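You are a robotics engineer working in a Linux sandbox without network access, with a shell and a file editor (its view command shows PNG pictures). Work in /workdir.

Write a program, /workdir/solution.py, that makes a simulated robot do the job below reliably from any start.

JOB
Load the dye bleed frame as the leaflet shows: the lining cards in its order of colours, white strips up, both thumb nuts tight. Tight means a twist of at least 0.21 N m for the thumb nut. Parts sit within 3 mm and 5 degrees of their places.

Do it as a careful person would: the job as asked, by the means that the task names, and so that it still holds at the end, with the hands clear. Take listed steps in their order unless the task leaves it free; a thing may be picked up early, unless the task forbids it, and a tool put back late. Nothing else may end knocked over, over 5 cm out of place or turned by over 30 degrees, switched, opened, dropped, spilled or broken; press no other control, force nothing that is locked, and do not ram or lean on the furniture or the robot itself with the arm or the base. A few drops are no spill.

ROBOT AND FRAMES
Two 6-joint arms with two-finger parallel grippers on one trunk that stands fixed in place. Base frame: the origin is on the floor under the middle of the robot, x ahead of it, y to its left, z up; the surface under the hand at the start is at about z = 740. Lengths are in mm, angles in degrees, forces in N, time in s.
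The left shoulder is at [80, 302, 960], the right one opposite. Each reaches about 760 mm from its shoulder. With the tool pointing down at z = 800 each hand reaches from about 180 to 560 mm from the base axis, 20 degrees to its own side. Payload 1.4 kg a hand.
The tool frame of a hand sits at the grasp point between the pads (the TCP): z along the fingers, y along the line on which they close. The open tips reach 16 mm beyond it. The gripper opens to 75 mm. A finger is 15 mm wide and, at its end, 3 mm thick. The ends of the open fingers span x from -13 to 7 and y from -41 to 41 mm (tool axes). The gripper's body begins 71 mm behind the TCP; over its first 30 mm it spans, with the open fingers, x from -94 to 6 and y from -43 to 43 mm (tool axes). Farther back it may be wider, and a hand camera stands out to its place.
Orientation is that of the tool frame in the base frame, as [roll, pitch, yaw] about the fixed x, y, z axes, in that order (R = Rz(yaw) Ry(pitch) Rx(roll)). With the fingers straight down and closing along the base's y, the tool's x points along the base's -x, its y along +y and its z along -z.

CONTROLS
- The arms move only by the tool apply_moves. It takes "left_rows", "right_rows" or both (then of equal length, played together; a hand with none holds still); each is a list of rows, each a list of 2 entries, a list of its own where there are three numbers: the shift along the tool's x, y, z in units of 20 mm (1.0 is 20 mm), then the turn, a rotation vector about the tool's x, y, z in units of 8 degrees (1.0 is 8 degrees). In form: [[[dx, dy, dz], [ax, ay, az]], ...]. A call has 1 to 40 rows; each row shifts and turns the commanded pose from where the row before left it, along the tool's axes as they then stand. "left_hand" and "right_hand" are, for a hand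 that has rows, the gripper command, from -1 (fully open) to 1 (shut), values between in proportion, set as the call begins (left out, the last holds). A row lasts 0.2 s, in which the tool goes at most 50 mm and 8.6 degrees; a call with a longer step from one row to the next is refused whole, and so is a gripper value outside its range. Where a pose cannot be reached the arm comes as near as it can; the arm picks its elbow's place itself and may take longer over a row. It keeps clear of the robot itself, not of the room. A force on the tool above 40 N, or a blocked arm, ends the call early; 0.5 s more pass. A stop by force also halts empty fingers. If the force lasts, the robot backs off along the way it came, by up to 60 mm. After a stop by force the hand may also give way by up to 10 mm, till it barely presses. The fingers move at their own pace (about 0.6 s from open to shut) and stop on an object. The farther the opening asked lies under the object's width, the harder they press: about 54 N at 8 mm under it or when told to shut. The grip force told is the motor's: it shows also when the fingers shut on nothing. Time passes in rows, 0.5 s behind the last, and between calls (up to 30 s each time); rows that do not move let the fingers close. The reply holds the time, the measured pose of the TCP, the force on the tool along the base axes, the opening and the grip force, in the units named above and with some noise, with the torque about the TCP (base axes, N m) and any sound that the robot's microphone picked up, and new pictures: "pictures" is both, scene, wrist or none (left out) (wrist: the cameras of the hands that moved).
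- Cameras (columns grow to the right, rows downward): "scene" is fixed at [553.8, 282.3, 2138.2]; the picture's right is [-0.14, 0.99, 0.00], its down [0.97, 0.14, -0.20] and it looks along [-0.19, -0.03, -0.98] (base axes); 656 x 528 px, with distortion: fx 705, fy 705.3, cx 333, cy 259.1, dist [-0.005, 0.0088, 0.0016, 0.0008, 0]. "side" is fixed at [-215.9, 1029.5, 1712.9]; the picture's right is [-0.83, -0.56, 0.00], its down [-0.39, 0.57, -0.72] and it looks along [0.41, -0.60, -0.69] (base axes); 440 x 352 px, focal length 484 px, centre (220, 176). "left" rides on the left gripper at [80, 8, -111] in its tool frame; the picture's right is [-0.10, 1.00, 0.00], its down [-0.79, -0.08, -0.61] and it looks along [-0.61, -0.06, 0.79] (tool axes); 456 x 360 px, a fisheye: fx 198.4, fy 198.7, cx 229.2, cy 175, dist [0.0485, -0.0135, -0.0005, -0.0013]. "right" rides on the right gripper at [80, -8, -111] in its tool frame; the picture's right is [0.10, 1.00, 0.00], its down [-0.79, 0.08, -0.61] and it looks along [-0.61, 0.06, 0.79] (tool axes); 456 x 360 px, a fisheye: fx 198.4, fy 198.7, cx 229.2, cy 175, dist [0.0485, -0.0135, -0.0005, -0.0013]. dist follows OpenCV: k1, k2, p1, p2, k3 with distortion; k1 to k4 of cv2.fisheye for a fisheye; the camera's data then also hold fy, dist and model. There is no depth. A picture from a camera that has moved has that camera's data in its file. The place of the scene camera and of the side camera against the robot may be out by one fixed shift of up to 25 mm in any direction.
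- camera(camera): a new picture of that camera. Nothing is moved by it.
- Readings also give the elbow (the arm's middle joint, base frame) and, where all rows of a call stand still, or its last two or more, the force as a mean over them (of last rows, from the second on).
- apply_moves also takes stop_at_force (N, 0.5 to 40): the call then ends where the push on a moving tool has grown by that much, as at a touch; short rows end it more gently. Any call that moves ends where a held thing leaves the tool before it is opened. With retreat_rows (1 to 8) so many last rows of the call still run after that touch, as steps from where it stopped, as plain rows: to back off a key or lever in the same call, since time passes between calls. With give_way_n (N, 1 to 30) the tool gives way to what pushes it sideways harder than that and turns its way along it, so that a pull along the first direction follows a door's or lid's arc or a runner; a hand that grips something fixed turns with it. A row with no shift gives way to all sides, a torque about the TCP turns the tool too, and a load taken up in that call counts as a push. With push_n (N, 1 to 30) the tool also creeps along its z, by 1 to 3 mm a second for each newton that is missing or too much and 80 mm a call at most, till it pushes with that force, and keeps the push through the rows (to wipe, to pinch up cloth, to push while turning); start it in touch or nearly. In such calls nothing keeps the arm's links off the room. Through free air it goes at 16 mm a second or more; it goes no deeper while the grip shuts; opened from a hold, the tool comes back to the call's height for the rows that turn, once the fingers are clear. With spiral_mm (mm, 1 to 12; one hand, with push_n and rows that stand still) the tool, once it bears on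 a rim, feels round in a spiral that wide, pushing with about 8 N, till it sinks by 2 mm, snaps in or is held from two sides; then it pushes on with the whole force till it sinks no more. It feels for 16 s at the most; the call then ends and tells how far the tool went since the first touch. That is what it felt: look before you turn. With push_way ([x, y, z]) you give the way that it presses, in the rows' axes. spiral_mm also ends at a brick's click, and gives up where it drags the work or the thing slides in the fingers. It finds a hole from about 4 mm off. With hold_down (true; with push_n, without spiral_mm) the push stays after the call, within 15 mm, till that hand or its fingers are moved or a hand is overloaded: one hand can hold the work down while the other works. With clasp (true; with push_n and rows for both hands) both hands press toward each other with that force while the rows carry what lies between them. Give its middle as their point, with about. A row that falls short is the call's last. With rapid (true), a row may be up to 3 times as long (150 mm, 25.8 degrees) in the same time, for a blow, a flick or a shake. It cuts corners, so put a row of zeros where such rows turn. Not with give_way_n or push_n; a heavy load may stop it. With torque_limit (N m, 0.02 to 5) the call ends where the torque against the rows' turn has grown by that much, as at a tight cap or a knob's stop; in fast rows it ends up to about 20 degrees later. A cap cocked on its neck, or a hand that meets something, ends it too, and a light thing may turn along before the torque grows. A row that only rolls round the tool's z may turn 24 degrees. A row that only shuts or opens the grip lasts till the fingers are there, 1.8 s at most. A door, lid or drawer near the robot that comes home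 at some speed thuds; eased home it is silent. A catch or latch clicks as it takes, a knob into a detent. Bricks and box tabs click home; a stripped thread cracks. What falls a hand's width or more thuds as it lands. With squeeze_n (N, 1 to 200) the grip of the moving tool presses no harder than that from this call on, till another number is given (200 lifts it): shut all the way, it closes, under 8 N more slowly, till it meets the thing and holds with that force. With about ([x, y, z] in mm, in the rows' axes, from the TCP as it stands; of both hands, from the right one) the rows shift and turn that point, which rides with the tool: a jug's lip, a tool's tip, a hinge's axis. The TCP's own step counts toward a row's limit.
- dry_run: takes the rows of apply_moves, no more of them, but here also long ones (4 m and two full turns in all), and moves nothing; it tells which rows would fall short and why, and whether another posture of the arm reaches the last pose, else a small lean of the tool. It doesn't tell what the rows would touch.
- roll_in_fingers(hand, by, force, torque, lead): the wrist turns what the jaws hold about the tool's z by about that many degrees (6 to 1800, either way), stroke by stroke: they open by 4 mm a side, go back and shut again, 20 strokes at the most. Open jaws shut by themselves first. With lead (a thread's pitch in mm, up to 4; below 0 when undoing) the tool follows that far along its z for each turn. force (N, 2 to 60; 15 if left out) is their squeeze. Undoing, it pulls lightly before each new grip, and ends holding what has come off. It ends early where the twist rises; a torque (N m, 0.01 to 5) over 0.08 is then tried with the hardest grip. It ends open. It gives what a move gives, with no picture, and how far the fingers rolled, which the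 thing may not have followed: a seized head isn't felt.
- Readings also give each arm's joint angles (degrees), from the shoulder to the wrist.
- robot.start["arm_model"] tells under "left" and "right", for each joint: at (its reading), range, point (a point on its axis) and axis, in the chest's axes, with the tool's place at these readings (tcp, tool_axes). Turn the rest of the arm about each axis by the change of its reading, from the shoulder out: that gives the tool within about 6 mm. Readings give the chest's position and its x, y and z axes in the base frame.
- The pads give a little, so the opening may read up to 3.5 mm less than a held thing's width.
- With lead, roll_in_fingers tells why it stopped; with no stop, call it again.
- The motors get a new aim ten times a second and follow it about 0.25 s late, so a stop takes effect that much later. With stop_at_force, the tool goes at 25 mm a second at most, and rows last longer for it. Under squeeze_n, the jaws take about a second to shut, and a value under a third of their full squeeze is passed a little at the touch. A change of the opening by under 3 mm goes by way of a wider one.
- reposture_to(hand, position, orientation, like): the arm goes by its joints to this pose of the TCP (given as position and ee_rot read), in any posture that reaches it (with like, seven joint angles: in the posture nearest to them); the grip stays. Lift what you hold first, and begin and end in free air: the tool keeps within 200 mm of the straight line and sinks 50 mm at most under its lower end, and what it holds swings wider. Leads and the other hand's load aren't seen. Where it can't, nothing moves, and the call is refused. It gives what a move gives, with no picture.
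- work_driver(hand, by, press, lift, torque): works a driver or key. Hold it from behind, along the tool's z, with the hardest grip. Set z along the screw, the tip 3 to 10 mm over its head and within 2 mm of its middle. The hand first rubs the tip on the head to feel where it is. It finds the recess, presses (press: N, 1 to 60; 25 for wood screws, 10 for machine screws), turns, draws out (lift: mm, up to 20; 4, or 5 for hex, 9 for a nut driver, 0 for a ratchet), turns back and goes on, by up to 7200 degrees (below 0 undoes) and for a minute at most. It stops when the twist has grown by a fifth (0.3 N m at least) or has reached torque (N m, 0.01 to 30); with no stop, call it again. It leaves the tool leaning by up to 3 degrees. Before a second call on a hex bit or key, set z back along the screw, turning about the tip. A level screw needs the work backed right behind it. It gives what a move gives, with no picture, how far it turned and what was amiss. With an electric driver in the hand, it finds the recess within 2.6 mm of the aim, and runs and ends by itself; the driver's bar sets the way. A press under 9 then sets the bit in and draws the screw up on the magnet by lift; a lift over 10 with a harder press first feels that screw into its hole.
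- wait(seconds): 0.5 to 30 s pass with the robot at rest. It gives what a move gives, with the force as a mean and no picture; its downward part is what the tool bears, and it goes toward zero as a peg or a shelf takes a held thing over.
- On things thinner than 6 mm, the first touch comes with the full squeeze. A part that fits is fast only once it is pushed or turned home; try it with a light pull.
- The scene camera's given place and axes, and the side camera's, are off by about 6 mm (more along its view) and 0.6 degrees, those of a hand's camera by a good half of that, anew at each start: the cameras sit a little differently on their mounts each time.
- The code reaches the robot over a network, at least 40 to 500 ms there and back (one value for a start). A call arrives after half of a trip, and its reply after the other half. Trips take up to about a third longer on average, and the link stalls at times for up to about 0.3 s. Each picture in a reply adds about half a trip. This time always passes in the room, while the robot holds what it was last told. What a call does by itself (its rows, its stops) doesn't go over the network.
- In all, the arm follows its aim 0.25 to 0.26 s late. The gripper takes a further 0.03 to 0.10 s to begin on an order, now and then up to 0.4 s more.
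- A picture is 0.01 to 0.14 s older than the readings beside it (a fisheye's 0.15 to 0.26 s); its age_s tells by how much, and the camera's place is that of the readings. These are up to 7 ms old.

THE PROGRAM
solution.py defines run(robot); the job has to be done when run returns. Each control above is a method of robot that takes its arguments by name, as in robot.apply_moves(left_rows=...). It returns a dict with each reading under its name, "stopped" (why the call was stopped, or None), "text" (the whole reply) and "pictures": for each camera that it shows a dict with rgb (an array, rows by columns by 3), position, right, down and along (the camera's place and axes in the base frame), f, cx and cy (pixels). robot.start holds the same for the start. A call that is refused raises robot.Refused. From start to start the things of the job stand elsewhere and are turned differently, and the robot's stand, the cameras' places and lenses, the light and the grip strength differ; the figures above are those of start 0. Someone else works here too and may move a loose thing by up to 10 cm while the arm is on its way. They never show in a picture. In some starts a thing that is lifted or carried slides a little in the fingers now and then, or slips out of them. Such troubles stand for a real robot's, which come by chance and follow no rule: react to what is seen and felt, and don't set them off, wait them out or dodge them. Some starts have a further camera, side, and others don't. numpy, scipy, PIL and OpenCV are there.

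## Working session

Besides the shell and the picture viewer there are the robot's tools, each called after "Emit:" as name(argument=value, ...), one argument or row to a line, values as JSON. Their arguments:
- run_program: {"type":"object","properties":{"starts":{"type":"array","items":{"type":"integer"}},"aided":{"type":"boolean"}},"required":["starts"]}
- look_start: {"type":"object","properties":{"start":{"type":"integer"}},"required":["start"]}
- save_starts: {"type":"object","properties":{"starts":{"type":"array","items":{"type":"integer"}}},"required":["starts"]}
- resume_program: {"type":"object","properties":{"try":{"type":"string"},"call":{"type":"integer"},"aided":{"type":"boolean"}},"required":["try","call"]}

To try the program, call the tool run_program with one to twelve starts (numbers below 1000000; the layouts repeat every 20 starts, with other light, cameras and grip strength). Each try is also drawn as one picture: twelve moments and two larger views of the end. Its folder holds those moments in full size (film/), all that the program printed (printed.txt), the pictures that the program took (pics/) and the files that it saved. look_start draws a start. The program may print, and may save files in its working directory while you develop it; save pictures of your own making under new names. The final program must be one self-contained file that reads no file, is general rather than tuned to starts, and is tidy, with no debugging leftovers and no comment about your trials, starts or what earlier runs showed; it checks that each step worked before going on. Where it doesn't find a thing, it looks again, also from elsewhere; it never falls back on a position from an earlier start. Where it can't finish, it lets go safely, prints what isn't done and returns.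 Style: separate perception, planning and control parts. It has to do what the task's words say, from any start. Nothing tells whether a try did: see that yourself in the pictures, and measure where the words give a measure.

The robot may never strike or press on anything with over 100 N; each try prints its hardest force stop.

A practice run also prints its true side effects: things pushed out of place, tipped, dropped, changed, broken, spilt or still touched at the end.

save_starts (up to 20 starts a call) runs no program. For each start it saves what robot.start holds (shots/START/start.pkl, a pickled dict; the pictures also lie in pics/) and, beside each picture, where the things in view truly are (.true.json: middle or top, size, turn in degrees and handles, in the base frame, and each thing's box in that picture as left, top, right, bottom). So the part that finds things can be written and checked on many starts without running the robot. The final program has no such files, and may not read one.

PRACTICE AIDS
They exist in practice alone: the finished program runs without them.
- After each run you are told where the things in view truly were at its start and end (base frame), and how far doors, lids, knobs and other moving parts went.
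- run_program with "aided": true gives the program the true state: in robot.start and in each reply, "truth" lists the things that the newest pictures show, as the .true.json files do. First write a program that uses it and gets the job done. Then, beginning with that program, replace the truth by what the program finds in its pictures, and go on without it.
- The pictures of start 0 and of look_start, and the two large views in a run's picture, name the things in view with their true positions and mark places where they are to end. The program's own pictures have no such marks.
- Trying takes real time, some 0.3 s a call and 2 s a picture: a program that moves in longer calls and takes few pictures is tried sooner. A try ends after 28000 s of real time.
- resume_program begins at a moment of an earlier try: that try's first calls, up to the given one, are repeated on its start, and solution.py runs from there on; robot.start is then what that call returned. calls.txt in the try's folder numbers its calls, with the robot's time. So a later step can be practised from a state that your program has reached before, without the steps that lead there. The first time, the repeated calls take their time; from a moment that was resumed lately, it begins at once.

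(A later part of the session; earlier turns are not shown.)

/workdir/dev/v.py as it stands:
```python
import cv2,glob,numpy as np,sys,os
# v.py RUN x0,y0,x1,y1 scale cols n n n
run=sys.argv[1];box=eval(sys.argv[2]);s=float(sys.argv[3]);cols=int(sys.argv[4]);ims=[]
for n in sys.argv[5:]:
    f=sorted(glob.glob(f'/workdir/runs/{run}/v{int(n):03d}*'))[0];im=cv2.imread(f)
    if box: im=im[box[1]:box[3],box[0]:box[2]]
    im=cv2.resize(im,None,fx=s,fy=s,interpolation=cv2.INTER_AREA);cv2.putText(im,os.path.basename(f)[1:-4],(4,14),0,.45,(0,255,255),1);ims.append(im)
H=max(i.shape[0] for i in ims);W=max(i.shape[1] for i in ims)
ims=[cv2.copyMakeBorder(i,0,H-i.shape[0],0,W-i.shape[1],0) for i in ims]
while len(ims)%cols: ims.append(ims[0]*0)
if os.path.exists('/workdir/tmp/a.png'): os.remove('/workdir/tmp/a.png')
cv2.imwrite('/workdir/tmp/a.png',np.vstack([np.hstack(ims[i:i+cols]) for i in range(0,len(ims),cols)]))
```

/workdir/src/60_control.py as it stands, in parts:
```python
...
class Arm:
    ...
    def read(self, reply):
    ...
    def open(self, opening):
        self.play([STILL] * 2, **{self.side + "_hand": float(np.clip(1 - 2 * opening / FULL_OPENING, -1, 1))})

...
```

View /workdir/tmp/a.png

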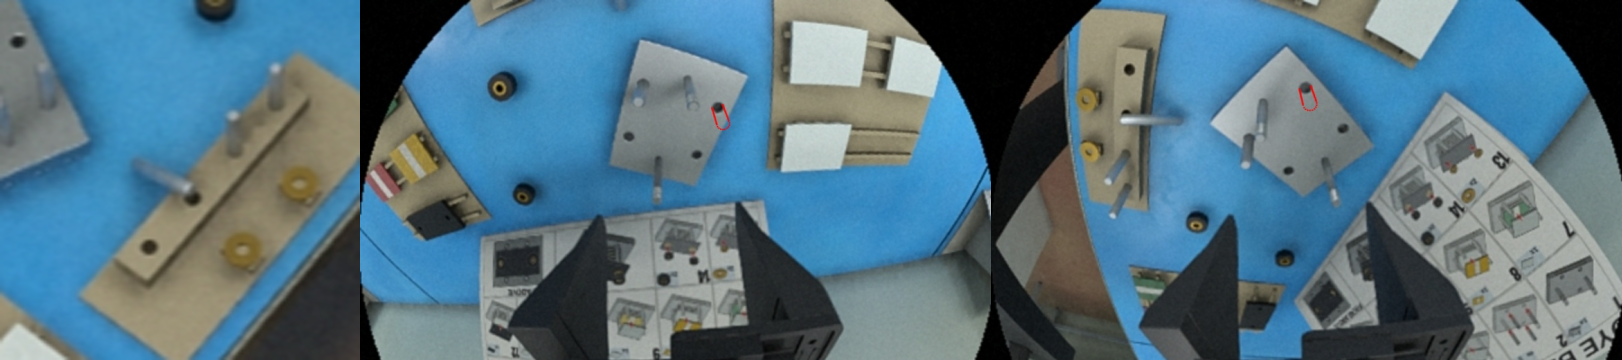

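```bash
cd /workdir && grep -n "TROUBLE\|FILL\|RETR\|PUT\|from frame\|seek\|CAUGHT\|SLID\|TIGHTEN\|stroke" runs/022_start7/out.txt | awk '/FILL 6/{f=1} f' | cut -d: -f2- | cut -c1-130 | head -64; grep -B14 -m1 "not on its stud" runs/022_start7/out.txt | cut -c1-160
```

```text
 503.6 #250 === FILL 6 plate
 594.8 #306 === FILL 7 green card
 621.3 #316 !!! TROUBLE the fingers missed the green card
 631.4 #320 === FILL 7 green card
 717.0 #364 === FILL 8 plate
 790.9 #408 === FILL 9 yellow card
 874.7 #454 === FILL 10 plate
 932.9 #487 === FILL 11 purple card
 999.2 #524   CAUGHT 64.0 purple card
1046.8 #556   CAUGHT 64.0 purple card
1081.2 #578   CAUGHT 64.0 purple card
1134.8 #614   CAUGHT 64.0 purple card
1180.8 #645   CAUGHT 64.0 purple card
1235.7 #682   CAUGHT 64.0 purple card
1250.0 #690   CAUGHT 86.0 purple card
1252.1 #691 PUT down left 0
1270.4 #699 !!! TROUBLE the purple card does not go in as it was held
1276.8 #702 === FILL 11 purple card
1288.4 #705   NOT FILLED
1293.0 #707   NOT FILLED
1299.7 #709   NOT FILLED
1327.8 #722 !!! TROUBLE the left arm was stopped: stopped in row 1 (left hand): the held thing left the tool; the commanded pose i
1337.7 #727 === FILL 11 purple card
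1349.4 #730 === FILL 12 plate
1412.5 #768 === FILL 13 top plate
1451.3 #786 PUT down right 7
1546.5 #839 === FILL 14 washer
1572.5 #851 PUT down left 25
1627.7 #884   CAUGHT 86.0 washer
1658.0 #905 === FILL 15 washer
1704.3 #932 === FILL 16 thumb nut
1743.7 #953 TIGHTEN
1743.7 #953   stroke cost 3.6 lean 30 (340.0, 220.0)
2163.9 #1177 === FILL 17 thumb nut
2224.3 #1216   CAUGHT 86.0 thumb nut
2256.8 #1239 TIGHTEN
2256.8 #1239   stroke cost 3.4 lean 25 (330.0, 210.0)
2593.3 #1415 !!! TROUBLE the thumb nut is not on its stud
2601.9 #1419 === FILL 17 thumb nut
2612.0 #1422 TIGHTEN
2612.0 #1422   stroke cost 3.5 lean 30 (330.0, 210.0)
2645.3 #1440 !!! TROUBLE the thumb nut is not on its stud
2653.9 #1444 === FILL 17 thumb nut
2664.1 #1447 TIGHTEN
2664.1 #1447   stroke cost 3.5 lean 30 (330.0, 210.0)
2670.5 #1450 !!! TROUBLE the thumb nut is not on its stud
2679.3 #1454 === FILL 17 thumb nut
2689.2 #1457 TIGHTEN
2689.2 #1457   stroke cost 3.5 lean 30 (330.0, 210.0)
2695.7 #1460 !!! TROUBLE the thumb nut is not on its stud
2704.4 #1464 === FILL 17 thumb nut
2714.3 #1467 TIGHTEN
2714.3 #1467   stroke cost 3.5 lean 30 (330.0, 210.0)
2747.7 #1485 !!! TROUBLE the thumb nut is not on its stud
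2756.1 #1489 === FILL 17 thumb nut
2766.3 #1492 TIGHTEN
2766.3 #1492   stroke cost 3.5 lean 25 (330.0, 210.0)
2798.7 #1510 !!! TROUBLE the thumb nut is not on its stud
2807.4 #1514 === FILL 17 thumb nut
2817.5 #1517 TIGHTEN
2817.5 #1517   stroke cost 3.5 lean 30 (330.0, 210.0)
2823.9 #1520 !!! TROUBLE the thumb nut is not on its stud
2515.7 #1373    twist left 1.8 turned 120 False 0.06 0.06 0.11 0.08 0.05 0.07
2521.3 #1375     seated thumb nut [ 0.43 -0.08  1.09 -0.57 -0.38 -0.  ] sup 0.45 ev 5 z 70.8 v527
2522.8 #1376     settle True [-0.11 -0.23 -1.12  0.23  0.43 -0.33]
2525.8 #1377   shut 25.9 tips [77.35 77.56 81.73 81.94] [ 2.6 -0.2  2.1]
2537.9 #1385    twist left 0.9 turned 120 False 0.07 0.05 0.08 0.12 0.07 0.07
2543.8 #1387     seated thumb nut [-0.45  0.2   2.1   0.02 -0.51  0.  ] sup 0.44 ev 5 z 70.9 v528
2546.8 #1389     settle True [ 0.1  -0.07 -0.63 -0.07 -0.03  0.13]
2549.8 #1390   shut 25.9 tips [78.15 78.13 82.5  82.48] [-2.   0.4  1.8]
2561.8 #1398    twist left 1.0 turned 120 False 0.07 0.05 0.07 0.07 0.06 0.06
2567.4 #1400     seated thumb nut [-0.25  0.14  1.88 -0.44 -0.62 -0.  ] sup 0.46 ev 5 z 70.8 v529
2572.8 #1404     settle False [-0.04 -0.2   4.17  0.07 -0.47 -0.3 ]
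2575.7 #1405   shut 26.3 tips [73.15 73.14 77.41 77.4 ] [ 2.8 -1.   0.8]
2587.5 #1413    twist left 0.9 turned 120 False 0.04 0.05 0.02 0.10 0.03 0.08
2593.3 #1415     seated thumb nut [ 0.54 -0.02  1.17 -0.29 -1.4  -0.  ] sup 0.36 ev -1 z 70.0 v530
2593.3 #1415 !!! TROUBLE the thumb nut is not on its stud
```

```bash
cd /workdir && sed -n '/FILL 11/,/CAUGHT/p' runs/022_start7/out.txt | head -42 | cut -c8-150 | grep -v "level base"; grep -B6 -m1 "fingers missed" runs/022_start7/out.txt | cut -c1-150; grep -B7 -m1 "held thing left" runs/022_start7/out.txt | cut -c1-150; python3 dev/v.py 022_start7 200,150,700,520 0.7 4 527 529 530 510
```

```text
#487 === FILL 11 purple card
#487 pick left purple card [ 365.48 -109.96  752.  ]
#490     level purple card [-0.43  4.74  3.4   0.33  0.61 -0.89] sup 0.84 ev 69 z 15.4 v239
#492     level purple card [0.24 0.83 2.23 0.16 0.65 0.07] sup 0.83 ev 67 z 14.2 v240
#494     settle True [ 0.06 -0.5  -0.03  0.45  0.06 -0.28]
#496   shut 56.5 tips [ 9.49  9.94 13.03 13.49] [-1.2  2.9  0.4]
#498     held purple card [-0.76 -0.12  0.14 -2.2  -0.74  0.3 ] sup 0.96 ev 57 z 36.5 v241
#500     held purple card [-0.16 -0.02  0.07 -0.24  0.02 -0.13] sup 1.00 ev 66 z 101.0 v243
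#500       at [ -1.4   2.5 101.5] T-est [-0.9  0.1 -1. ] tilt 5/5 dyaw 0.1
#500  enter 86.0 tilt 6 drop 9.1 lean 19
#502     held purple card [ 0.37  0.06 -0.3  -0.08 -0.23 -0.11] sup 0.99 ev 63 z 89.1 v245
#502       at [-0.1  0.1 90.5] T-est [-1.   0.6 -1. ] tilt 6/6 dyaw 0.2
#504     settle True [-0.14  0.54 -0.08 -0.07 -0.45 -0.35]
#505     held purple card [ 0.09  0.01 -0.06  0.07 -0.05  0.03] sup 0.98 ev 61 z 87.9 v247
#505       at [-0.  -0.9 88.4] T-est [ 0.   0.7 -0.9] tilt 6/6 dyaw -0.5
#508     held purple card [ 0.05 -0.05 -0.01 -0.   -0.04 -0.01] sup 0.94 ev 53 z 77.7 v249
#508       at [-0.7 -0.2 78.4] T-est [-0.3 -0.  -0.9] tilt 6/6 dyaw 0.2
#508   excess -7.5 [ 3.1 -0.5 -0.4]
#508   passed 86.0 purple card
#508  enter 64.0 tilt 6 drop 9.1 lean 19
#510     held purple card [ 0.07 -0.03 -0.03 -0.01 -0.03 -0.  ] sup 0.92 ev 52 z 68.5 v251
#510       at [-0.6  0.5 69.6] T-est [-0.5  0.2 -1.1] tilt 6/6 dyaw 0.0
#512     settle True [-0.25  0.18 -1.27 -0.59  0.35 -0.08]
#513     held purple card [ 0.04 -0.03 -0.01 -0.01 -0.05  0.01] sup 0.92 ev 50 z 70.1 v253
#513       at [ 1.9 -1.6 71.7] T-est [-0.8  0.5 -1.2] tilt 6/6 dyaw -0.2
#518     settle True [ 0.02 -0.34  0.38  0.37 -0.26 -0.61]
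#519     held purple card [ 0.06 -0.01 -0.03  0.    0.22  0.03] sup 0.96 ev 54 z 67.8 v255
#519       at [-0.8 -1.  69.5] T-est [-0.1 -0.2 -1. ] tilt 6/6 dyaw -0.5
#520     settle True [-0.37  0.41  0.44  0.26 -0.11 -0.57]
#521     held purple card [-0.01  0.02  0.04  0.04  0.27  0.08] sup 0.94 ev 51 z 68.0 v257
#521       at [-0.6 -1.  69.4] T-est [-0.3 -0.2 -0.9] tilt 6/6 dyaw -0.5
#524     held purple card [-0.67 -0.17  0.58  0.24  0.51  0.3 ] sup 0.86 ev 47 z 59.2 v259
#524       at [-0.7 -2.  59.9] T-est [-0.  -0.3 -0.4] tilt 7/6 dyaw 0.2
 594.8 #306 === FILL 7 green card
 594.8 #306 pick left green card [379.61   8.22 752.  ]
 604.3 #309     level green card [-3.15  7.88  7.62  0.22 -1.43  0.03] sup 0.78 ev 56 z 19.6 v146
 607.2 #311     level green card [-0.35  1.26  5.78  0.09 -1.29 -0.04] sup 0.78 ev 50 z 17.8 v147
 612.5 #314     settle True [ 0.54 -0.81 -1.46 -0.1   0.57 -0.14]
 621.3 #316   shut 0.0 tips [23.58 24.44 26.82 27.69] [-2.2  1.  -0.2]
 621.3 #316 !!! TROUBLE the fingers missed the green card
1299.7 #709   NOT FILLED
1299.7 #709 pick left purple card [408.33 544.69 752.  ]
1307.6 #712     level purple card [-0.42  0.59  1.71  0.27  0.05 -0.25] sup 0.83 ev 69 z 13.7 v360
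1310.7 #714     level purple card [-0.78 -0.16  0.34  0.23  0.08 -0.21] sup 0.90 ev 70 z 12.3 v361
1313.8 #716     settle True [ 0.17  0.39 -1.16 -0.25  0.44 -0.32]
1319.4 #718   shut 56.3 tips [ 9.14  8.86 12.65 12.37] [-1.1 -0.9  0.8]
1322.5 #720     held purple card [ 0.2  -0.01 -0.18  0.31  0.02  0.06] sup 0.92 ev 54 z 36.2 v362
1327.8 #722   TEXT stopped in row 1 (left hand): the held thing left the tool; the commanded pose is now the measured one
```

View /workdir/tmp/a.png

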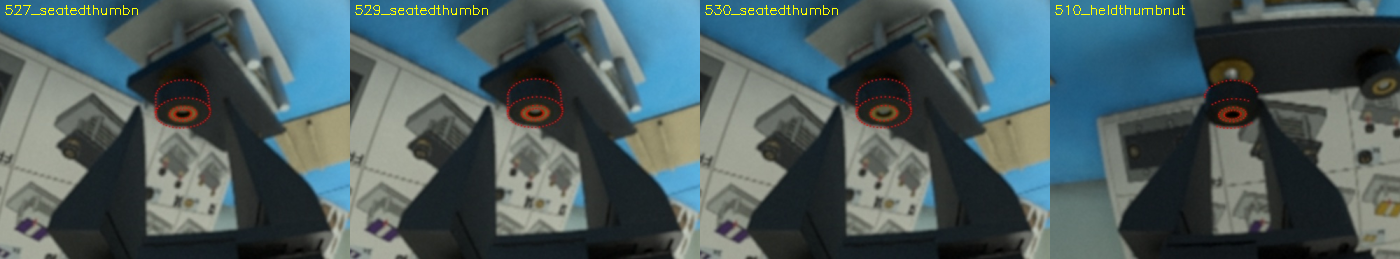

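```bash
cd /workdir && cat > dev/caught.py <<'EOF'
import sys,glob,re
for f in sorted(glob.glob('/workdir/runs/%s*/out.txt'%sys.argv[1])):
    L=open(f).read().split('\n')
    for i,l in enumerate(L):
        if 'CAUGHT' in l or 'NOT DOWN' in l:
            ats=[k for k in range(max(0,i-40),i) if '  at [' in L[k]][-2:];e=[k for k in range(max(0,i-60),i) if ' enter ' in L[k]][-1]
            cut=lambda s:re.sub(' +',' ',s[s.index('at [')+3:]).replace('T-est ','').replace('tilt ','t').replace('dyaw ','y')
            print(f.split('start')[1][:-8],l[7:].replace('CAUGHT ','').replace('  ',' '),'|',L[e].split('tilt')[1].replace('drop ','d').replace('lean ','l'),'|',' -> '.join(cut(L[k]) for k in ats),'SLID'*any('SLID' in x for x in L[ats[0]:i]))
EOF
python3 dev/caught.py 022 | grep -v "^7 .*purple"
```

```text
1 #159  18.0 pin |  0 d0.5 l24 | [-1.1 -1. 21.6] [0.7 0.7 0.4] t1/0 -> [-1.6 -2.8 17.4] [1.7 1. 0.6] t1/0 
1 #692  86.0 washer |  0 d4.5 l19 | [ 0.5 -1.6 88.1] [-0.1 2.4 1.4] t1/0 -> [-0.9 0.4 85.8] [ 0.8 1.7 -0.3] t1/1 
1 #707  86.0 washer |  0 d4.5 l20 | [ 0.4 -0.7 89.6] [-0.5 2.8 0.9] t0/0 -> [-1. 0.7 85.8] [ 1. 1.3 -0.3] t1/1 
1 #743  86.0 washer |  0 d4.5 l19 | [-0.1 0.2 89.6] [2.2 2.1 0.9] t1/0 -> [ 0.4 0.2 84.5] [1.7 2.1 1. ] t1/1 
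1 #817  86.0 washer |  0 d0.6 l20 | [ 0.2 -1.4 89.3] [ 0.3 0.2 -0.8] t1/1 -> [ 0.4 -1.9 86. ] [ 0. 0.7 -0.5] t1/0 
12 #170  86.0 plate |  0 d8.8 l22 | [-0.3 -0.6 87.9] [-3.3 -0.1 -0.9] t2/1 y-0.3 -> [-0.3 -1.1 88. ] [-3.3 0.5 -1. ] t2/1 y0.1 
12 #183  86.0 plate |  0 d14.4 l22 | [ 0.7 -1.1 88.6] [-3.5 -0.3 0.4] t3/1 y-0.3 -> [ 0.1 -1.3 88.2] [-2.9 -0.1 -0.2] t3/1 y0.1 
12 #199  86.0 plate |  0 d14.2 l22 | [-1. -0.8 87.9] [-2.6 0.1 -0.9] t2/1 y-0.1 -> [-1.1 -1.1 88.3] [-3.2 -0.3 -0.3] t3/1 y0.3 
12 #626  NOT DOWN |  0 d0.8 l19 | [-0.1 1.4 76.1] T none -> [ 0.4 0.8 68. ] T none 
12 #660  NOT DOWN |  0 d0.6 l21 | [ 0.3 0.3 76. ] T none -> [ 0.1 0.5 69.5] T none 
12 #695  NOT DOWN |  0 d0.7 l21 | [-0.3 1. 78.9] T none -> [ 0.1 0.8 69.5] T none 
12 #827  86.0 thumb nut |  0 d0.5 l21 | [ 0.3 -0.7 87.8] T none -> [ 0.8 -1.5 87.3] T none 
12 #847  86.0 thumb nut |  0 d0.5 l21 | [ 0.3 -1. 87.8] T none -> [ 1. -1.9 87.4] T none 
12 #861  86.0 thumb nut |  0 d0.5 l21 | [ 0.4 -0.1 90.4] T none -> [-0.2 0.6 85.8] T none 
12 #887  86.0 thumb nut |  0 d0.5 l21 | [ 0.6 -1.6 90.1] T none -> [ 1.4 -2.8 87.4] T none 
12 #900  86.0 thumb nut |  0 d0.5 l21 | [ 0.4 -1.2 88.9] T none -> [ 1. -1.7 87.3] T none 
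13 #118  18.0 pin |  0 d0.5 l5 | [ 1.8 -0.6 20.5] [ 0.2 -0.6 -0.5] t1/0 -> [ 2. -0.8 18.7] [ 0. -0.4 -0.7] t1/0 
13 #226  86.0 plate |  0 d8.5 l19 | [ 1.4 -0.5 89.7] [-4.1 -0.6 0.3] t2/2 y0.0 -> [ 0.5 -0.1 87.7] [-4. -0.6 0.3] t3/0 y0.0 
13 #240  86.0 plate |  4 d15.0 l22 | [ 0. -0.6 87.6] [-3.5 0.1 0.4] t6/4 y1.1 -> [ 2.6 -1.7 86.4] [-3.3 0.1 -4.4] t6/4 y1.2 
13 #253  86.0 plate |  2 d14.0 l22 | [-0.3 0.3 88.9] [-4.2 -0.6 0.1] t4/2 y0.9 -> [-0.3 -0.3 87.2] [-4.1 0. 0.8] t4/2 y0.6 
13 #263  86.0 plate |  2 d14.0 l22 | [ 1.8 -0. 88.9] [-4.1 -0. 0.1] t4/2 y0.6 -> [ 1.3 -0.2 86.9] [-3.5 0.1 0.1] t4/2 y1.0 
13 #278  86.0 plate |  2 d14.1 l22 | [ 0.6 -0.5 88.3] [-4.1 -0.1 -0.3] t5/3 y0.8 -> [ 1.2 -0.6 87.1] [-3.8 -0.4 0.9] t4/2 y1.4 
13 #286  86.0 plate |  2 d14.2 l22 | [-1.4 -0.1 88.8] [-4. 0.3 0.2] t4/2 y1.0 -> [-1.9 -0.1 87.2] [-3.9 -0.7 -0.2] t4/2 y1.0 
13 #554  86.0 plate |  0 d3.9 l19 | [ 0.9 -0.5 88.9] [-3.6 -0.6 0.1] t1/2 y0.7 -> [ 1. -1.2 87.1] [-3.6 0. -0.1] t2/0 y0.1 
13 #565  86.0 plate |  0 d3.2 l22 | [ 0.1 -0.4 88.1] [-3.6 -0.4 -0.1] t2/0 y0.7 -> [-0. -0.7 86.6] [-3.5 -0. 0.4] t2/0 y1.0 
13 #581  86.0 plate |  0 d3.2 l22 | [-0. -0.7 88. ] [-3.5 -0.1 0. ] t3/1 y0.6 -> [-0.1 -0.4 87.1] [-4.4 0. -0.1] t2/0 y1.1 
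13 #807  86.0 washer |  0 d4.7 l15 | [ 0.2 0.2 87.2] [-1.2 0.3 1.3] t1/0 -> [-0.1 0.1 84.8] [-1.9 0.8 0.7] t1/0 
13 #850  86.0 thumb nut |  0 d0.5 l21 | [ 0.8 -0.4 88.5] T none -> [-0.2 0.2 86.2] T none 
19 #397  86.0 plate |  0 d3.9 l17 | [-0.7 -0.1 87.5] [ 3.5 -0.8 0.5] t2/2 y0.5 -> [-0.7 0.2 87.6] [ 2.9 -0.2 0.4] t3/1 y0.9 
19 #410  86.0 plate |  0 d3.7 l17 | [-0.3 -0.1 89. ] [ 3.9 -0.4 -0. ] t2/0 y0.5 -> [-0.2 -0.2 87.3] [ 3.8 -0.2 -0.3] t3/0 y0.7 
19 #425  86.0 plate |  0 d3.6 l17 | [ 0.4 -1. 89.3] [ 3.7 -0.4 0.7] t3/1 y1.3 -> [ 0.4 -1.2 87. ] [ 3.6 -0.1 0. ] t3/0 y1.3 
19 #436  86.0 plate |  0 d3.7 l17 | [-1.2 0. 87.4] [ 3.8 -0.9 0.6] t3/0 y1.4 -> [-2.4 -0.8 86.2] [ 4.2 -0.5 -0.2] t3/0 y1.1 
19 #451  86.0 plate |  0 d3.8 l17 | [-0.7 -0.1 87. ] [ 4.3 -0.4 1. ] t2/1 y1.1 -> [-0.5 -0.2 87. ] [ 4.1 -0.2 0. ] t3/0 y1.0 
19 #463  86.0 plate |  0 d3.7 l17 | [ 1.5 -0.4 87.4] [ 3.5 -0.5 0.6] t2/1 y1.7 -> [ 1.4 -0.5 87.3] [ 3.5 -0.4 0.7] t3/1 y0.7 
3 #643  86.0 thumb nut |  0 d0.5 l20 | [-0.8 -0.7 89.1] T none -> [-0.8 -1.6 87.1] T none 
3 #653  86.0 thumb nut |  0 d0.5 l20 | [ 0.4 -0.7 90. ] T none -> [ 0.3 -2.2 87. ] T none 
3 #854  86.0 thumb nut |  0 d0.5 l25 | [ 0.2 -0.8 87.8] T none -> [ 0.4 -0.2 85.5] T none 
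3 #880  86.0 thumb nut |  0 d0.5 l25 | [ 0.5 -1.4 88.8] T none -> [-0.6 -0.9 86.1] T none 
5 #145  18.0 pin |  0 d0.5 l9 | [-0.4 -1.7 20.3] [ 0.8 0.1 -2.3] t1/0 -> [-0.5 -1.9 20. ] [ 1. -0.7 -2. ] t1/0 
5 #459  86.0 plate |  0 d2.5 l21 | [-0.4 -0.4 87.8] [ 3.4 -0.6 0.2] t3/1 y0.6 -> [-0.6 -1.1 87. ] [ 3.6 0.1 -0. ] t2/0 y0.7 
6 #47  18.0 pin |  0 d0.5 l5 | [-1.6 -0.7 20.6] [-0.6 1.3 -1.6] t1/1 -> [-2.1 -1.2 19.4] [-0.8 1.1 -1.4] t1/1 
7 #884  86.0 washer |  0 d1.2 l26 | [ 0.5 0. 87.5] [ 0.1 -1.7 -1. ] t0/0 -> [ 0.1 -1. 87.6] [ 0.6 -1.7 -2.1] t1/0 
7 #1216  86.0 thumb nut |  0 d0.5 l26 | [-0.2 -0.8 89.6] T none -> [-0.4 0.2 84.5] T none 
8 #555  NOT DOWN |  0 d1.0 l19 | [ 0.6 1. 77.7] T none -> [ 0.4 0.7 70.5] T none 
8 #621  86.0 washer |  0 d4.1 l19 | [ 0.3 -0.5 87.8] [-0.1 -0.4 -0.3] t2/0 -> [-0.7 -1.9 86.4] [ 0.2 -0.2 -0.9] t1/1 
8 #670  86.0 thumb nut |  0 d0.5 l20 | [-0.6 -0.9 88.4] T none -> [-1.2 -1. 87.9] T none 
8 #682  86.0 thumb nut |  0 d0.5 l20 | [-0.8 -0.9 89.8] T none -> [ 0.1 -0.3 85.6] T none 
8 #710  86.0 thumb nut |  0 d0.5 l20 | [ 0.5 -0.2 88.8] T none -> [ 0.7 0.5 85.4] T none 
8 #731  86.0 thumb nut |  0 d0.5 l20 | [-0.1 -2. 89.3] T none -> [ 1.7 -3.4 86.1] T none 
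8 #750  86.0 thumb nut |  0 d0.5 l20 | [-0.1 -0.9 89. ] T none -> [ 0.1 -2. 87.6] T none 
8 #925  86.0 thumb nut |  0 d0.5 l20 | [-0.2 -0.4 89.3] T none -> [ 0.8 0.1 86.5] T none 
8 #939  86.0 thumb nut |  0 d0.5 l20 | [-0.6 -0.6 89.1] T none -> [ 0.2 -0.1 86.7] T none 
```

```bash
cd /workdir && ls && wc -l src/*.py && cat mk.sh && cat src/10_geometry.py src/30_solids.py src/35_kit.py
```

```text
dev
mk.sh
pics
runs
shots
solution.py
src
start0
tmp
    84 src/10_geometry.py
    77 src/20_arm_model.py
   153 src/30_solids.py
    66 src/35_kit.py
   227 src/40_edges.py
   104 src/42_spotting.py
    81 src/45_calibration.py
   343 src/47_world.py
   383 src/50_planning.py
   196 src/60_control.py
   171 src/65_insertion.py
   394 src/70_job.py
  2279 total
#!/bin/sh
# mk.sh final | mk.sh [LIMIT [SNAPSHOT]]
cd /workdir
if [ "$1" = final ]; then cat src/*.py > solution.py
else (cat src/*.py dev/trace.py; echo "LIMIT=${1:-99};RESUME='$2'") > solution.py; fi
python3 -c "import ast;ast.parse(open('solution.py').read())"; python3 -m pyflakes solution.py 2>/dev/null | head
import contextlib
import copy
import functools
import itertools

import cv2
import numpy as np
from scipy.optimize import least_squares, linprog
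from scipy.spatial.transform import Rotation

# ======================================================================================
# Geometry. A pose is a 4 x 4 matrix; lengths are in mm and angles in degrees.
# ======================================================================================

BENCH = 740.0
ORIGIN, UP = np.zeros(3), np.array([0.0, 0.0, 1.0])
inv = np.linalg.inv
norm = np.linalg.norm


def shift(x=0.0, y=0.0, z=0.0):
    pose = np.eye(4)
    pose[:3, 3] = x, y, z
    return pose


def turn(x=0.0, y=0.0, z=0.0):
    """The turn by a rotation vector."""
    pose = np.eye(4)
    pose[:3, :3] = cv2.Rodrigues(np.radians([x, y, z]))[0]
    return pose


def motion(step, pivot=ORIGIN):
    """The pose for six numbers: the shift of the pivot and a rotation vector."""
    return shift(*(pivot + step[:3])) @ turn(*step[3:]) @ shift(*-pivot)


def as_step(pose, pivot=ORIGIN):
    return np.r_[apply(pose, pivot) - pivot, Rotation.from_matrix(pose[:3, :3]).as_rotvec(degrees=True)]


def lying(x, y, yaw=0.0, height=0.0):
    """The pose of a level thing at some height over the bench."""
    return shift(x, y, BENCH + height) @ turn(z=yaw)


def apply(pose, points):
    return np.asarray(points, float) @ pose[:3, :3].T + pose[:3, 3]


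def yaw_of(pose):
    return np.degrees(np.arctan2(pose[1, 0], pose[0, 0]))


def tilt_of(pose):
    return np.degrees(np.arccos(np.clip(pose[2, 2], -1, 1)))


def height_of(pose):
    return pose[2, 3] - BENCH


def levelled(pose, height=None):
    return lying(pose[0, 3], pose[1, 3], yaw_of(pose), height_of(pose) if height is None else height)


def wrap(angle, period=360.0):
    return (angle + period / 2) % period - period / 2


def span(radius, step=1.0):
    return step * np.arange(-(radius // step), radius // step + 1)


def unit(vector):
    return vector / (norm(vector, axis=-1, keepdims=True) + 1e-12)


def pointing(yaw=0.0, lean=0.0, side=0.0):
    """Fingers down, leant about their closing line away from the hand's camera, and tilted sideways."""
    return turn(z=yaw) @ turn(x=side) @ turn(y=-lean) @ np.diag([-1.0, 1.0, -1.0, 1.0])


# ======================================================================================
# Solids, of which the things of the kit are modelled. An outline is a list of rows
# (point, direction, tone); seen from the eye, the solid lies to the left of the direction,
# and the tone tells whether it is lighter (1) or darker (-1) than what is beside it.
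# ======================================================================================

EDGE_SPACING = 2.0


def line(start, end, tone, trim=1.5):
    length = norm(end - start)
    along = np.linspace(trim, length - trim, max(2, int(length / EDGE_SPACING)))[:, None]
    direction = (end - start) / length
    return np.hstack([start + along * direction, np.tile(np.r_[direction, tone], (len(along), 1))])


def circle(x, y, z, radius, tone):
    angle = np.linspace(0, 2 * np.pi, max(18, int(2 * np.pi * radius / EDGE_SPACING)), endpoint=False)
    cos, sin, one = np.cos(angle), np.sin(angle), np.ones_like(angle)
    return np.column_stack([x + radius * cos, y + radius * sin, z * one, -sin, cos, 0 * one, tone * one])


def reversed_outline(outline):
    return outline * [1, 1, 1, -1, -1, -1, 1]


NO_OUTLINE = np.zeros((0, 7))


class Block:
    """A box, of which the "top" rim, the "silhouette" or "all" of these edges are traced."""

    def __init__(self, length, width, bottom, top, x=0.0, y=0.0, traced="top", tone=0, tint=None):
        self.low = np.array([x - length / 2, y - width / 2, bottom])
        self.high = np.array([x + length / 2, y + width / 2, top])
        self.top, self.traced, self.tone, self.tint = top, traced, tone, tint
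        self.reach = np.hypot(abs(x) + length / 2, abs(y) + width / 2)
        self.planes = np.vstack([np.c_[np.eye(3), self.high], np.c_[-np.eye(3), -self.low]])

    def covers(self, points):
        return np.all((points[..., :2] >= self.low[:2]) & (points[..., :2] <= self.high[:2]), axis=-1)

    def corners(self):
        return np.array(list(itertools.product(*zip(self.low, self.high))))

    def outline(self, eye):
        if not self.traced:
            return NO_OUTLINE
        (x0, y0, z0), (x1, y1, z1) = self.low, self.high
        rim = np.array([[x1, y0, z1], [x1, y1, z1], [x0, y1, z1], [x0, y0, z1]])
        facing = [eye[0] > x1, eye[1] > y1, eye[0] < x0, eye[1] < y0]
        drop = (z1 - z0) * UP
        edges = []
        for start, end, side_shows in zip(rim, np.roll(rim, -1, axis=0), facing):
            side_shows = side_shows and z1 > z0
            if not side_shows or self.traced != "silhouette":
                edges.append(line(start, end, 0 if side_shows else self.tone))
            if side_shows and self.traced != "top":
                edges.append(line(start - drop, end - drop, self.tone))
        return np.vstack(edges)


class Mark:
    """A circle on a face: the mouth of a hole or the rim of a bush."""

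    planes = None

    def __init__(self, radius, top, x=0.0, y=0.0, tone=-1, tint=None):
        self.radius, self.top, self.centre = radius, top, np.array([x, y])
        self.tone, self.tint, self.reach = tone, tint, np.hypot(x, y) + radius

    def covers(self, points):
        return norm(points[..., :2] - self.centre, axis=-1) <= self.radius

    def corners(self):
        return circle(*self.centre, self.top, self.radius, 0)[:, :3]

    def outline(self, eye):
        return circle(*self.centre, self.top, self.radius, self.tone)


class Patch(Mark):
    """A round area that is only known by its tint."""

    def outline(self, eye):
        return NO_OUTLINE


class Rod(Mark):
    """An upright cylinder. Its "sides" and its rims at "top" and "bottom" can be traced."""

    def __init__(self, radius, bottom, top, x=0.0, y=0.0, traced=("sides",), tone=0, tint=None, chamfer=0.0):
        super().__init__(radius, top, x, y, tone, tint)
        self.bottom, self.traced, self.chamfer = bottom, traced, chamfer
        angle = np.radians(np.arange(0, 360, 30))
        normals = np.c_[np.cos(angle), np.sin(angle)]
        self.planes = np.vstack([np.c_[normals, 0 * angle, normals @ self.centre + radius * np.cos(np.pi / 12)],
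                                 [0, 0, 1, top - chamfer], [0, 0, -1, -bottom - chamfer]])

    def corners(self):
        rim = super().corners()
        return np.vstack([rim, rim - (self.top - self.bottom) * UP])

    def outline(self, eye):
        edges = [NO_OUTLINE]
        to_eye = eye[:2] - self.centre
        distance = max(norm(to_eye), self.radius + 1e-3)
        low, high = self.bottom + self.chamfer, self.top - self.chamfer
        if "sides" in self.traced:
            inward = self.radius / distance
            across = np.array([-to_eye[1], to_eye[0]]) * np.sqrt(1 - inward ** 2)
            for sign, start, end in ((1, low, high), (-1, high, low)):
                foot = self.centre + (to_eye * inward + sign * across) * inward
                edges.append(line(np.r_[foot, start], np.r_[foot, end], self.tone))
        for name, z in (("top", high), ("bottom", low)):
            if name in self.traced:
                rim = circle(*self.centre, z, self.radius, self.tone)
                near = (rim[:, :2] - self.centre) @ to_eye > self.radius ** 2
                if name == "top":
                    rim[near, 6] = 0
                    edges.append(rim[~near] if self.chamfer else rim)
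                else:
                    edges.append(rim[near])
        return np.vstack(edges)


class Roller(Block):
    """A chamfered cylinder on its side, along x or, `crosswise`, along y."""

    def __init__(self, radius, length, chamfer, crosswise=False, tint=None):
        super().__init__(*np.roll([length, 2 * radius], crosswise), 0, 2 * radius, tint=tint)
        self.rod = Rod(radius, 0, length, chamfer=chamfer)
        self.ends = [circle(0, 0, z, radius - chamfer, 0) for z in (0, length)]
        self.laid = turn(z=90 * crosswise) @ shift(-length / 2, 0, radius) @ turn(y=90)
        self.planes = (self.rod.planes * [1, 1, 1, -1]) @ inv(self.laid) * [1, 1, 1, -1]

    def outline(self, eye):
        outline = np.vstack([self.rod.outline(apply(inv(self.laid), eye))] + self.ends)
        return np.c_[apply(self.laid, outline[:, :3]), outline[:, 3:6] @ self.laid[:3, :3].T, outline[:, 6]]


def hides(solid, eye, points, margin):
    """Which points the solid, grown by the margin, hides from the eye (all in its frame)."""
    if solid.planes is None:
        return np.zeros(len(points), bool)
    normals, limits = solid.planes[:, :3], solid.planes[:, 3] + margin
    rate = (points - eye) @ normals.T
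    crossing = (limits - normals @ eye) / np.where(np.abs(rate) < 1e-9, 1e-9, rate)
    enter = np.where(rate <= -1e-9, crossing, 0.0).max(axis=1)
    leave = np.where(rate > -1e-9, crossing, 1.0).min(axis=1)
    return enter < np.minimum(leave, 1.0)


# ======================================================================================
# The kit. A part's frame lies in the middle of its underside, x along its length.
# Bevelled parts are modelled as small as they look.
# ======================================================================================


class Kind:
    """A kind of thing: its solids, the height of its upper face, its width, and the turn after
    which it looks the same (0 for round things)."""

    def __init__(self, name, solids, face, width, period=180):
        self.name, self.solids, self.face, self.width, self.period = name, solids, face, width, period
        self.is_round = period == 0


HOLES = [(27.0, 35.0), (27.0, -35.0), (-27.0, 35.0), (-27.0, -35.0)]
STUDS = [(43.0, 0.0), (-43.0, 0.0)]
DECK, HOLE_FLOOR, PIN_TOP, STUD_TOP, TRAY_FLOOR, RAIL_TOP = 18.0, 4.0, 64.0, 86.0, 4.0, 12.0

MOUTHS = [Mark(5.4, DECK, *hole) for hole in HOLES]
SHANKS = [Rod(4, DECK, STUD_TOP, *stud) for stud in STUDS]
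BASE = Kind("base", [Block(129.6, 95.7, 0, DECK, tint="filled")] + MOUTHS + SHANKS
            + [Block(14, 70, 0, DECK - 1, end, traced=None, tint="plain") for end in (-52, 52)], DECK, 96)
PIN = Kind("pin", [Rod(5, 0, 60, traced=("sides", "top", "bottom"), chamfer=1.5)], 60, 10, 0)
FALLEN_PIN = Kind("fallen pin", [Roller(5, 60, 1.5, tint="steel")]
                  + [Patch(3.5, 0, end, tint="not steel") for end in (-38, 38)], 5, 10)
PIN_BY_ENDS = Kind("fallen pin (by its ends)", [Roller(5, 60, 1.5, crosswise=True)], 5, 60)
PLATE = Kind("plate", [Block(75, 57, 0, 6, traced="silhouette", tint="pale")], 6, 58)
CARDS = {colour: Kind(colour + " card", [Block(74.7, 56.7, 0, 3, traced="silhouette", tint=colour),
                                         Block(18.1, 53.7, 3, 3, tone=1, tint="plain")], 3, 57)
         for colour in ("red", "green", "yellow", "purple")}
TOP_PLATE = Kind("top plate", [Block(116, 56, 0, 8, traced="all", tone=-1, tint="dark")]
                 + [Mark(4.7, 8, *stud, tone=0) for stud in STUDS], 8, 56)
WASHER = Kind("washer", [Rod(12, 0, 3, traced=("top", "bottom"), tint="yellow"), Mark(4.5, 3, tone=0)], 3, 24, 0)
NUT = Kind("thumb nut", [Rod(14, 5, 16, traced=("sides", "top", "bottom"), tone=-1, tint="dark"),
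                         Rod(9, 0, 5, traced=(), tone=-1), Mark(6.9, 16, tone=1, tint="bright"), Mark(4.3, 16)],
           16, 28, 0)
LAYERS = [*CARDS.values(), TOP_PLATE, PLATE]

TRAY_ROWS = (-100.0, 0.0, 100.0)
RAILS = [row + side for row in TRAY_ROWS for side in (-16.0, 16.0)]
RAIL = Kind("rail", [Block(20, 5.6, 0, RAIL_TOP - TRAY_FLOOR)], RAIL_TOP - TRAY_FLOOR, 5.6)
TRAY = Kind("tray", [Block(210, 270, 0, TRAY_FLOOR, tint="filled")]
            + [Block(189, 5.6, TRAY_FLOOR, RAIL_TOP, 0, rail) for rail in RAILS], TRAY_FLOOR, 210)
PIN_SOCKETS = [(x, 21.5) for x in (-66.0, -22.0, 22.0, 66.0)]
WASHER_STANDS = [(-30.0, -25.0), (30.0, -25.0)]
PIN_TRAY = Kind("pin tray", [Block(228, 83, 0, TRAY_FLOOR, tint="filled"), Block(168, 26, TRAY_FLOOR, 18, 0, 21.5)]
                + [Block(14, 26, TRAY_FLOOR, RAIL_TOP, *stand, traced=None, tint="yellow") for stand in WASHER_STANDS],
                TRAY_FLOOR, 83, 360)
LEAFLET_HEIGHT, LEAFLET_SLOPE, LEAFLET_ROW = 303.0, 60.0, 88.0
LEAFLET = Kind("leaflet", [Block(LEAFLET_HEIGHT, 425, -20, 0)], 0, 425, 360)

FIXTURES = {TRAY: 2, PIN_TRAY: 1, BASE: 1}
PARTS = {**dict.fromkeys(LAYERS, 1), PLATE: 5, NUT: 2, WASHER: 2, FALLEN_PIN: 4}
KIT = {**FIXTURES, **PARTS}


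def is_same_part(kind, other):
    return kind is other or {kind, other} <= {PIN, FALLEN_PIN, PIN_BY_ENDS}


def stood_up(held):
    """The pose of a fallen pin in the tool frame as that of a pin whose top is the gripped end."""
    return held @ turn(z=180 * (inv(held)[0, 3] < 0)) @ FALLEN_PIN.solids[0].laid
```

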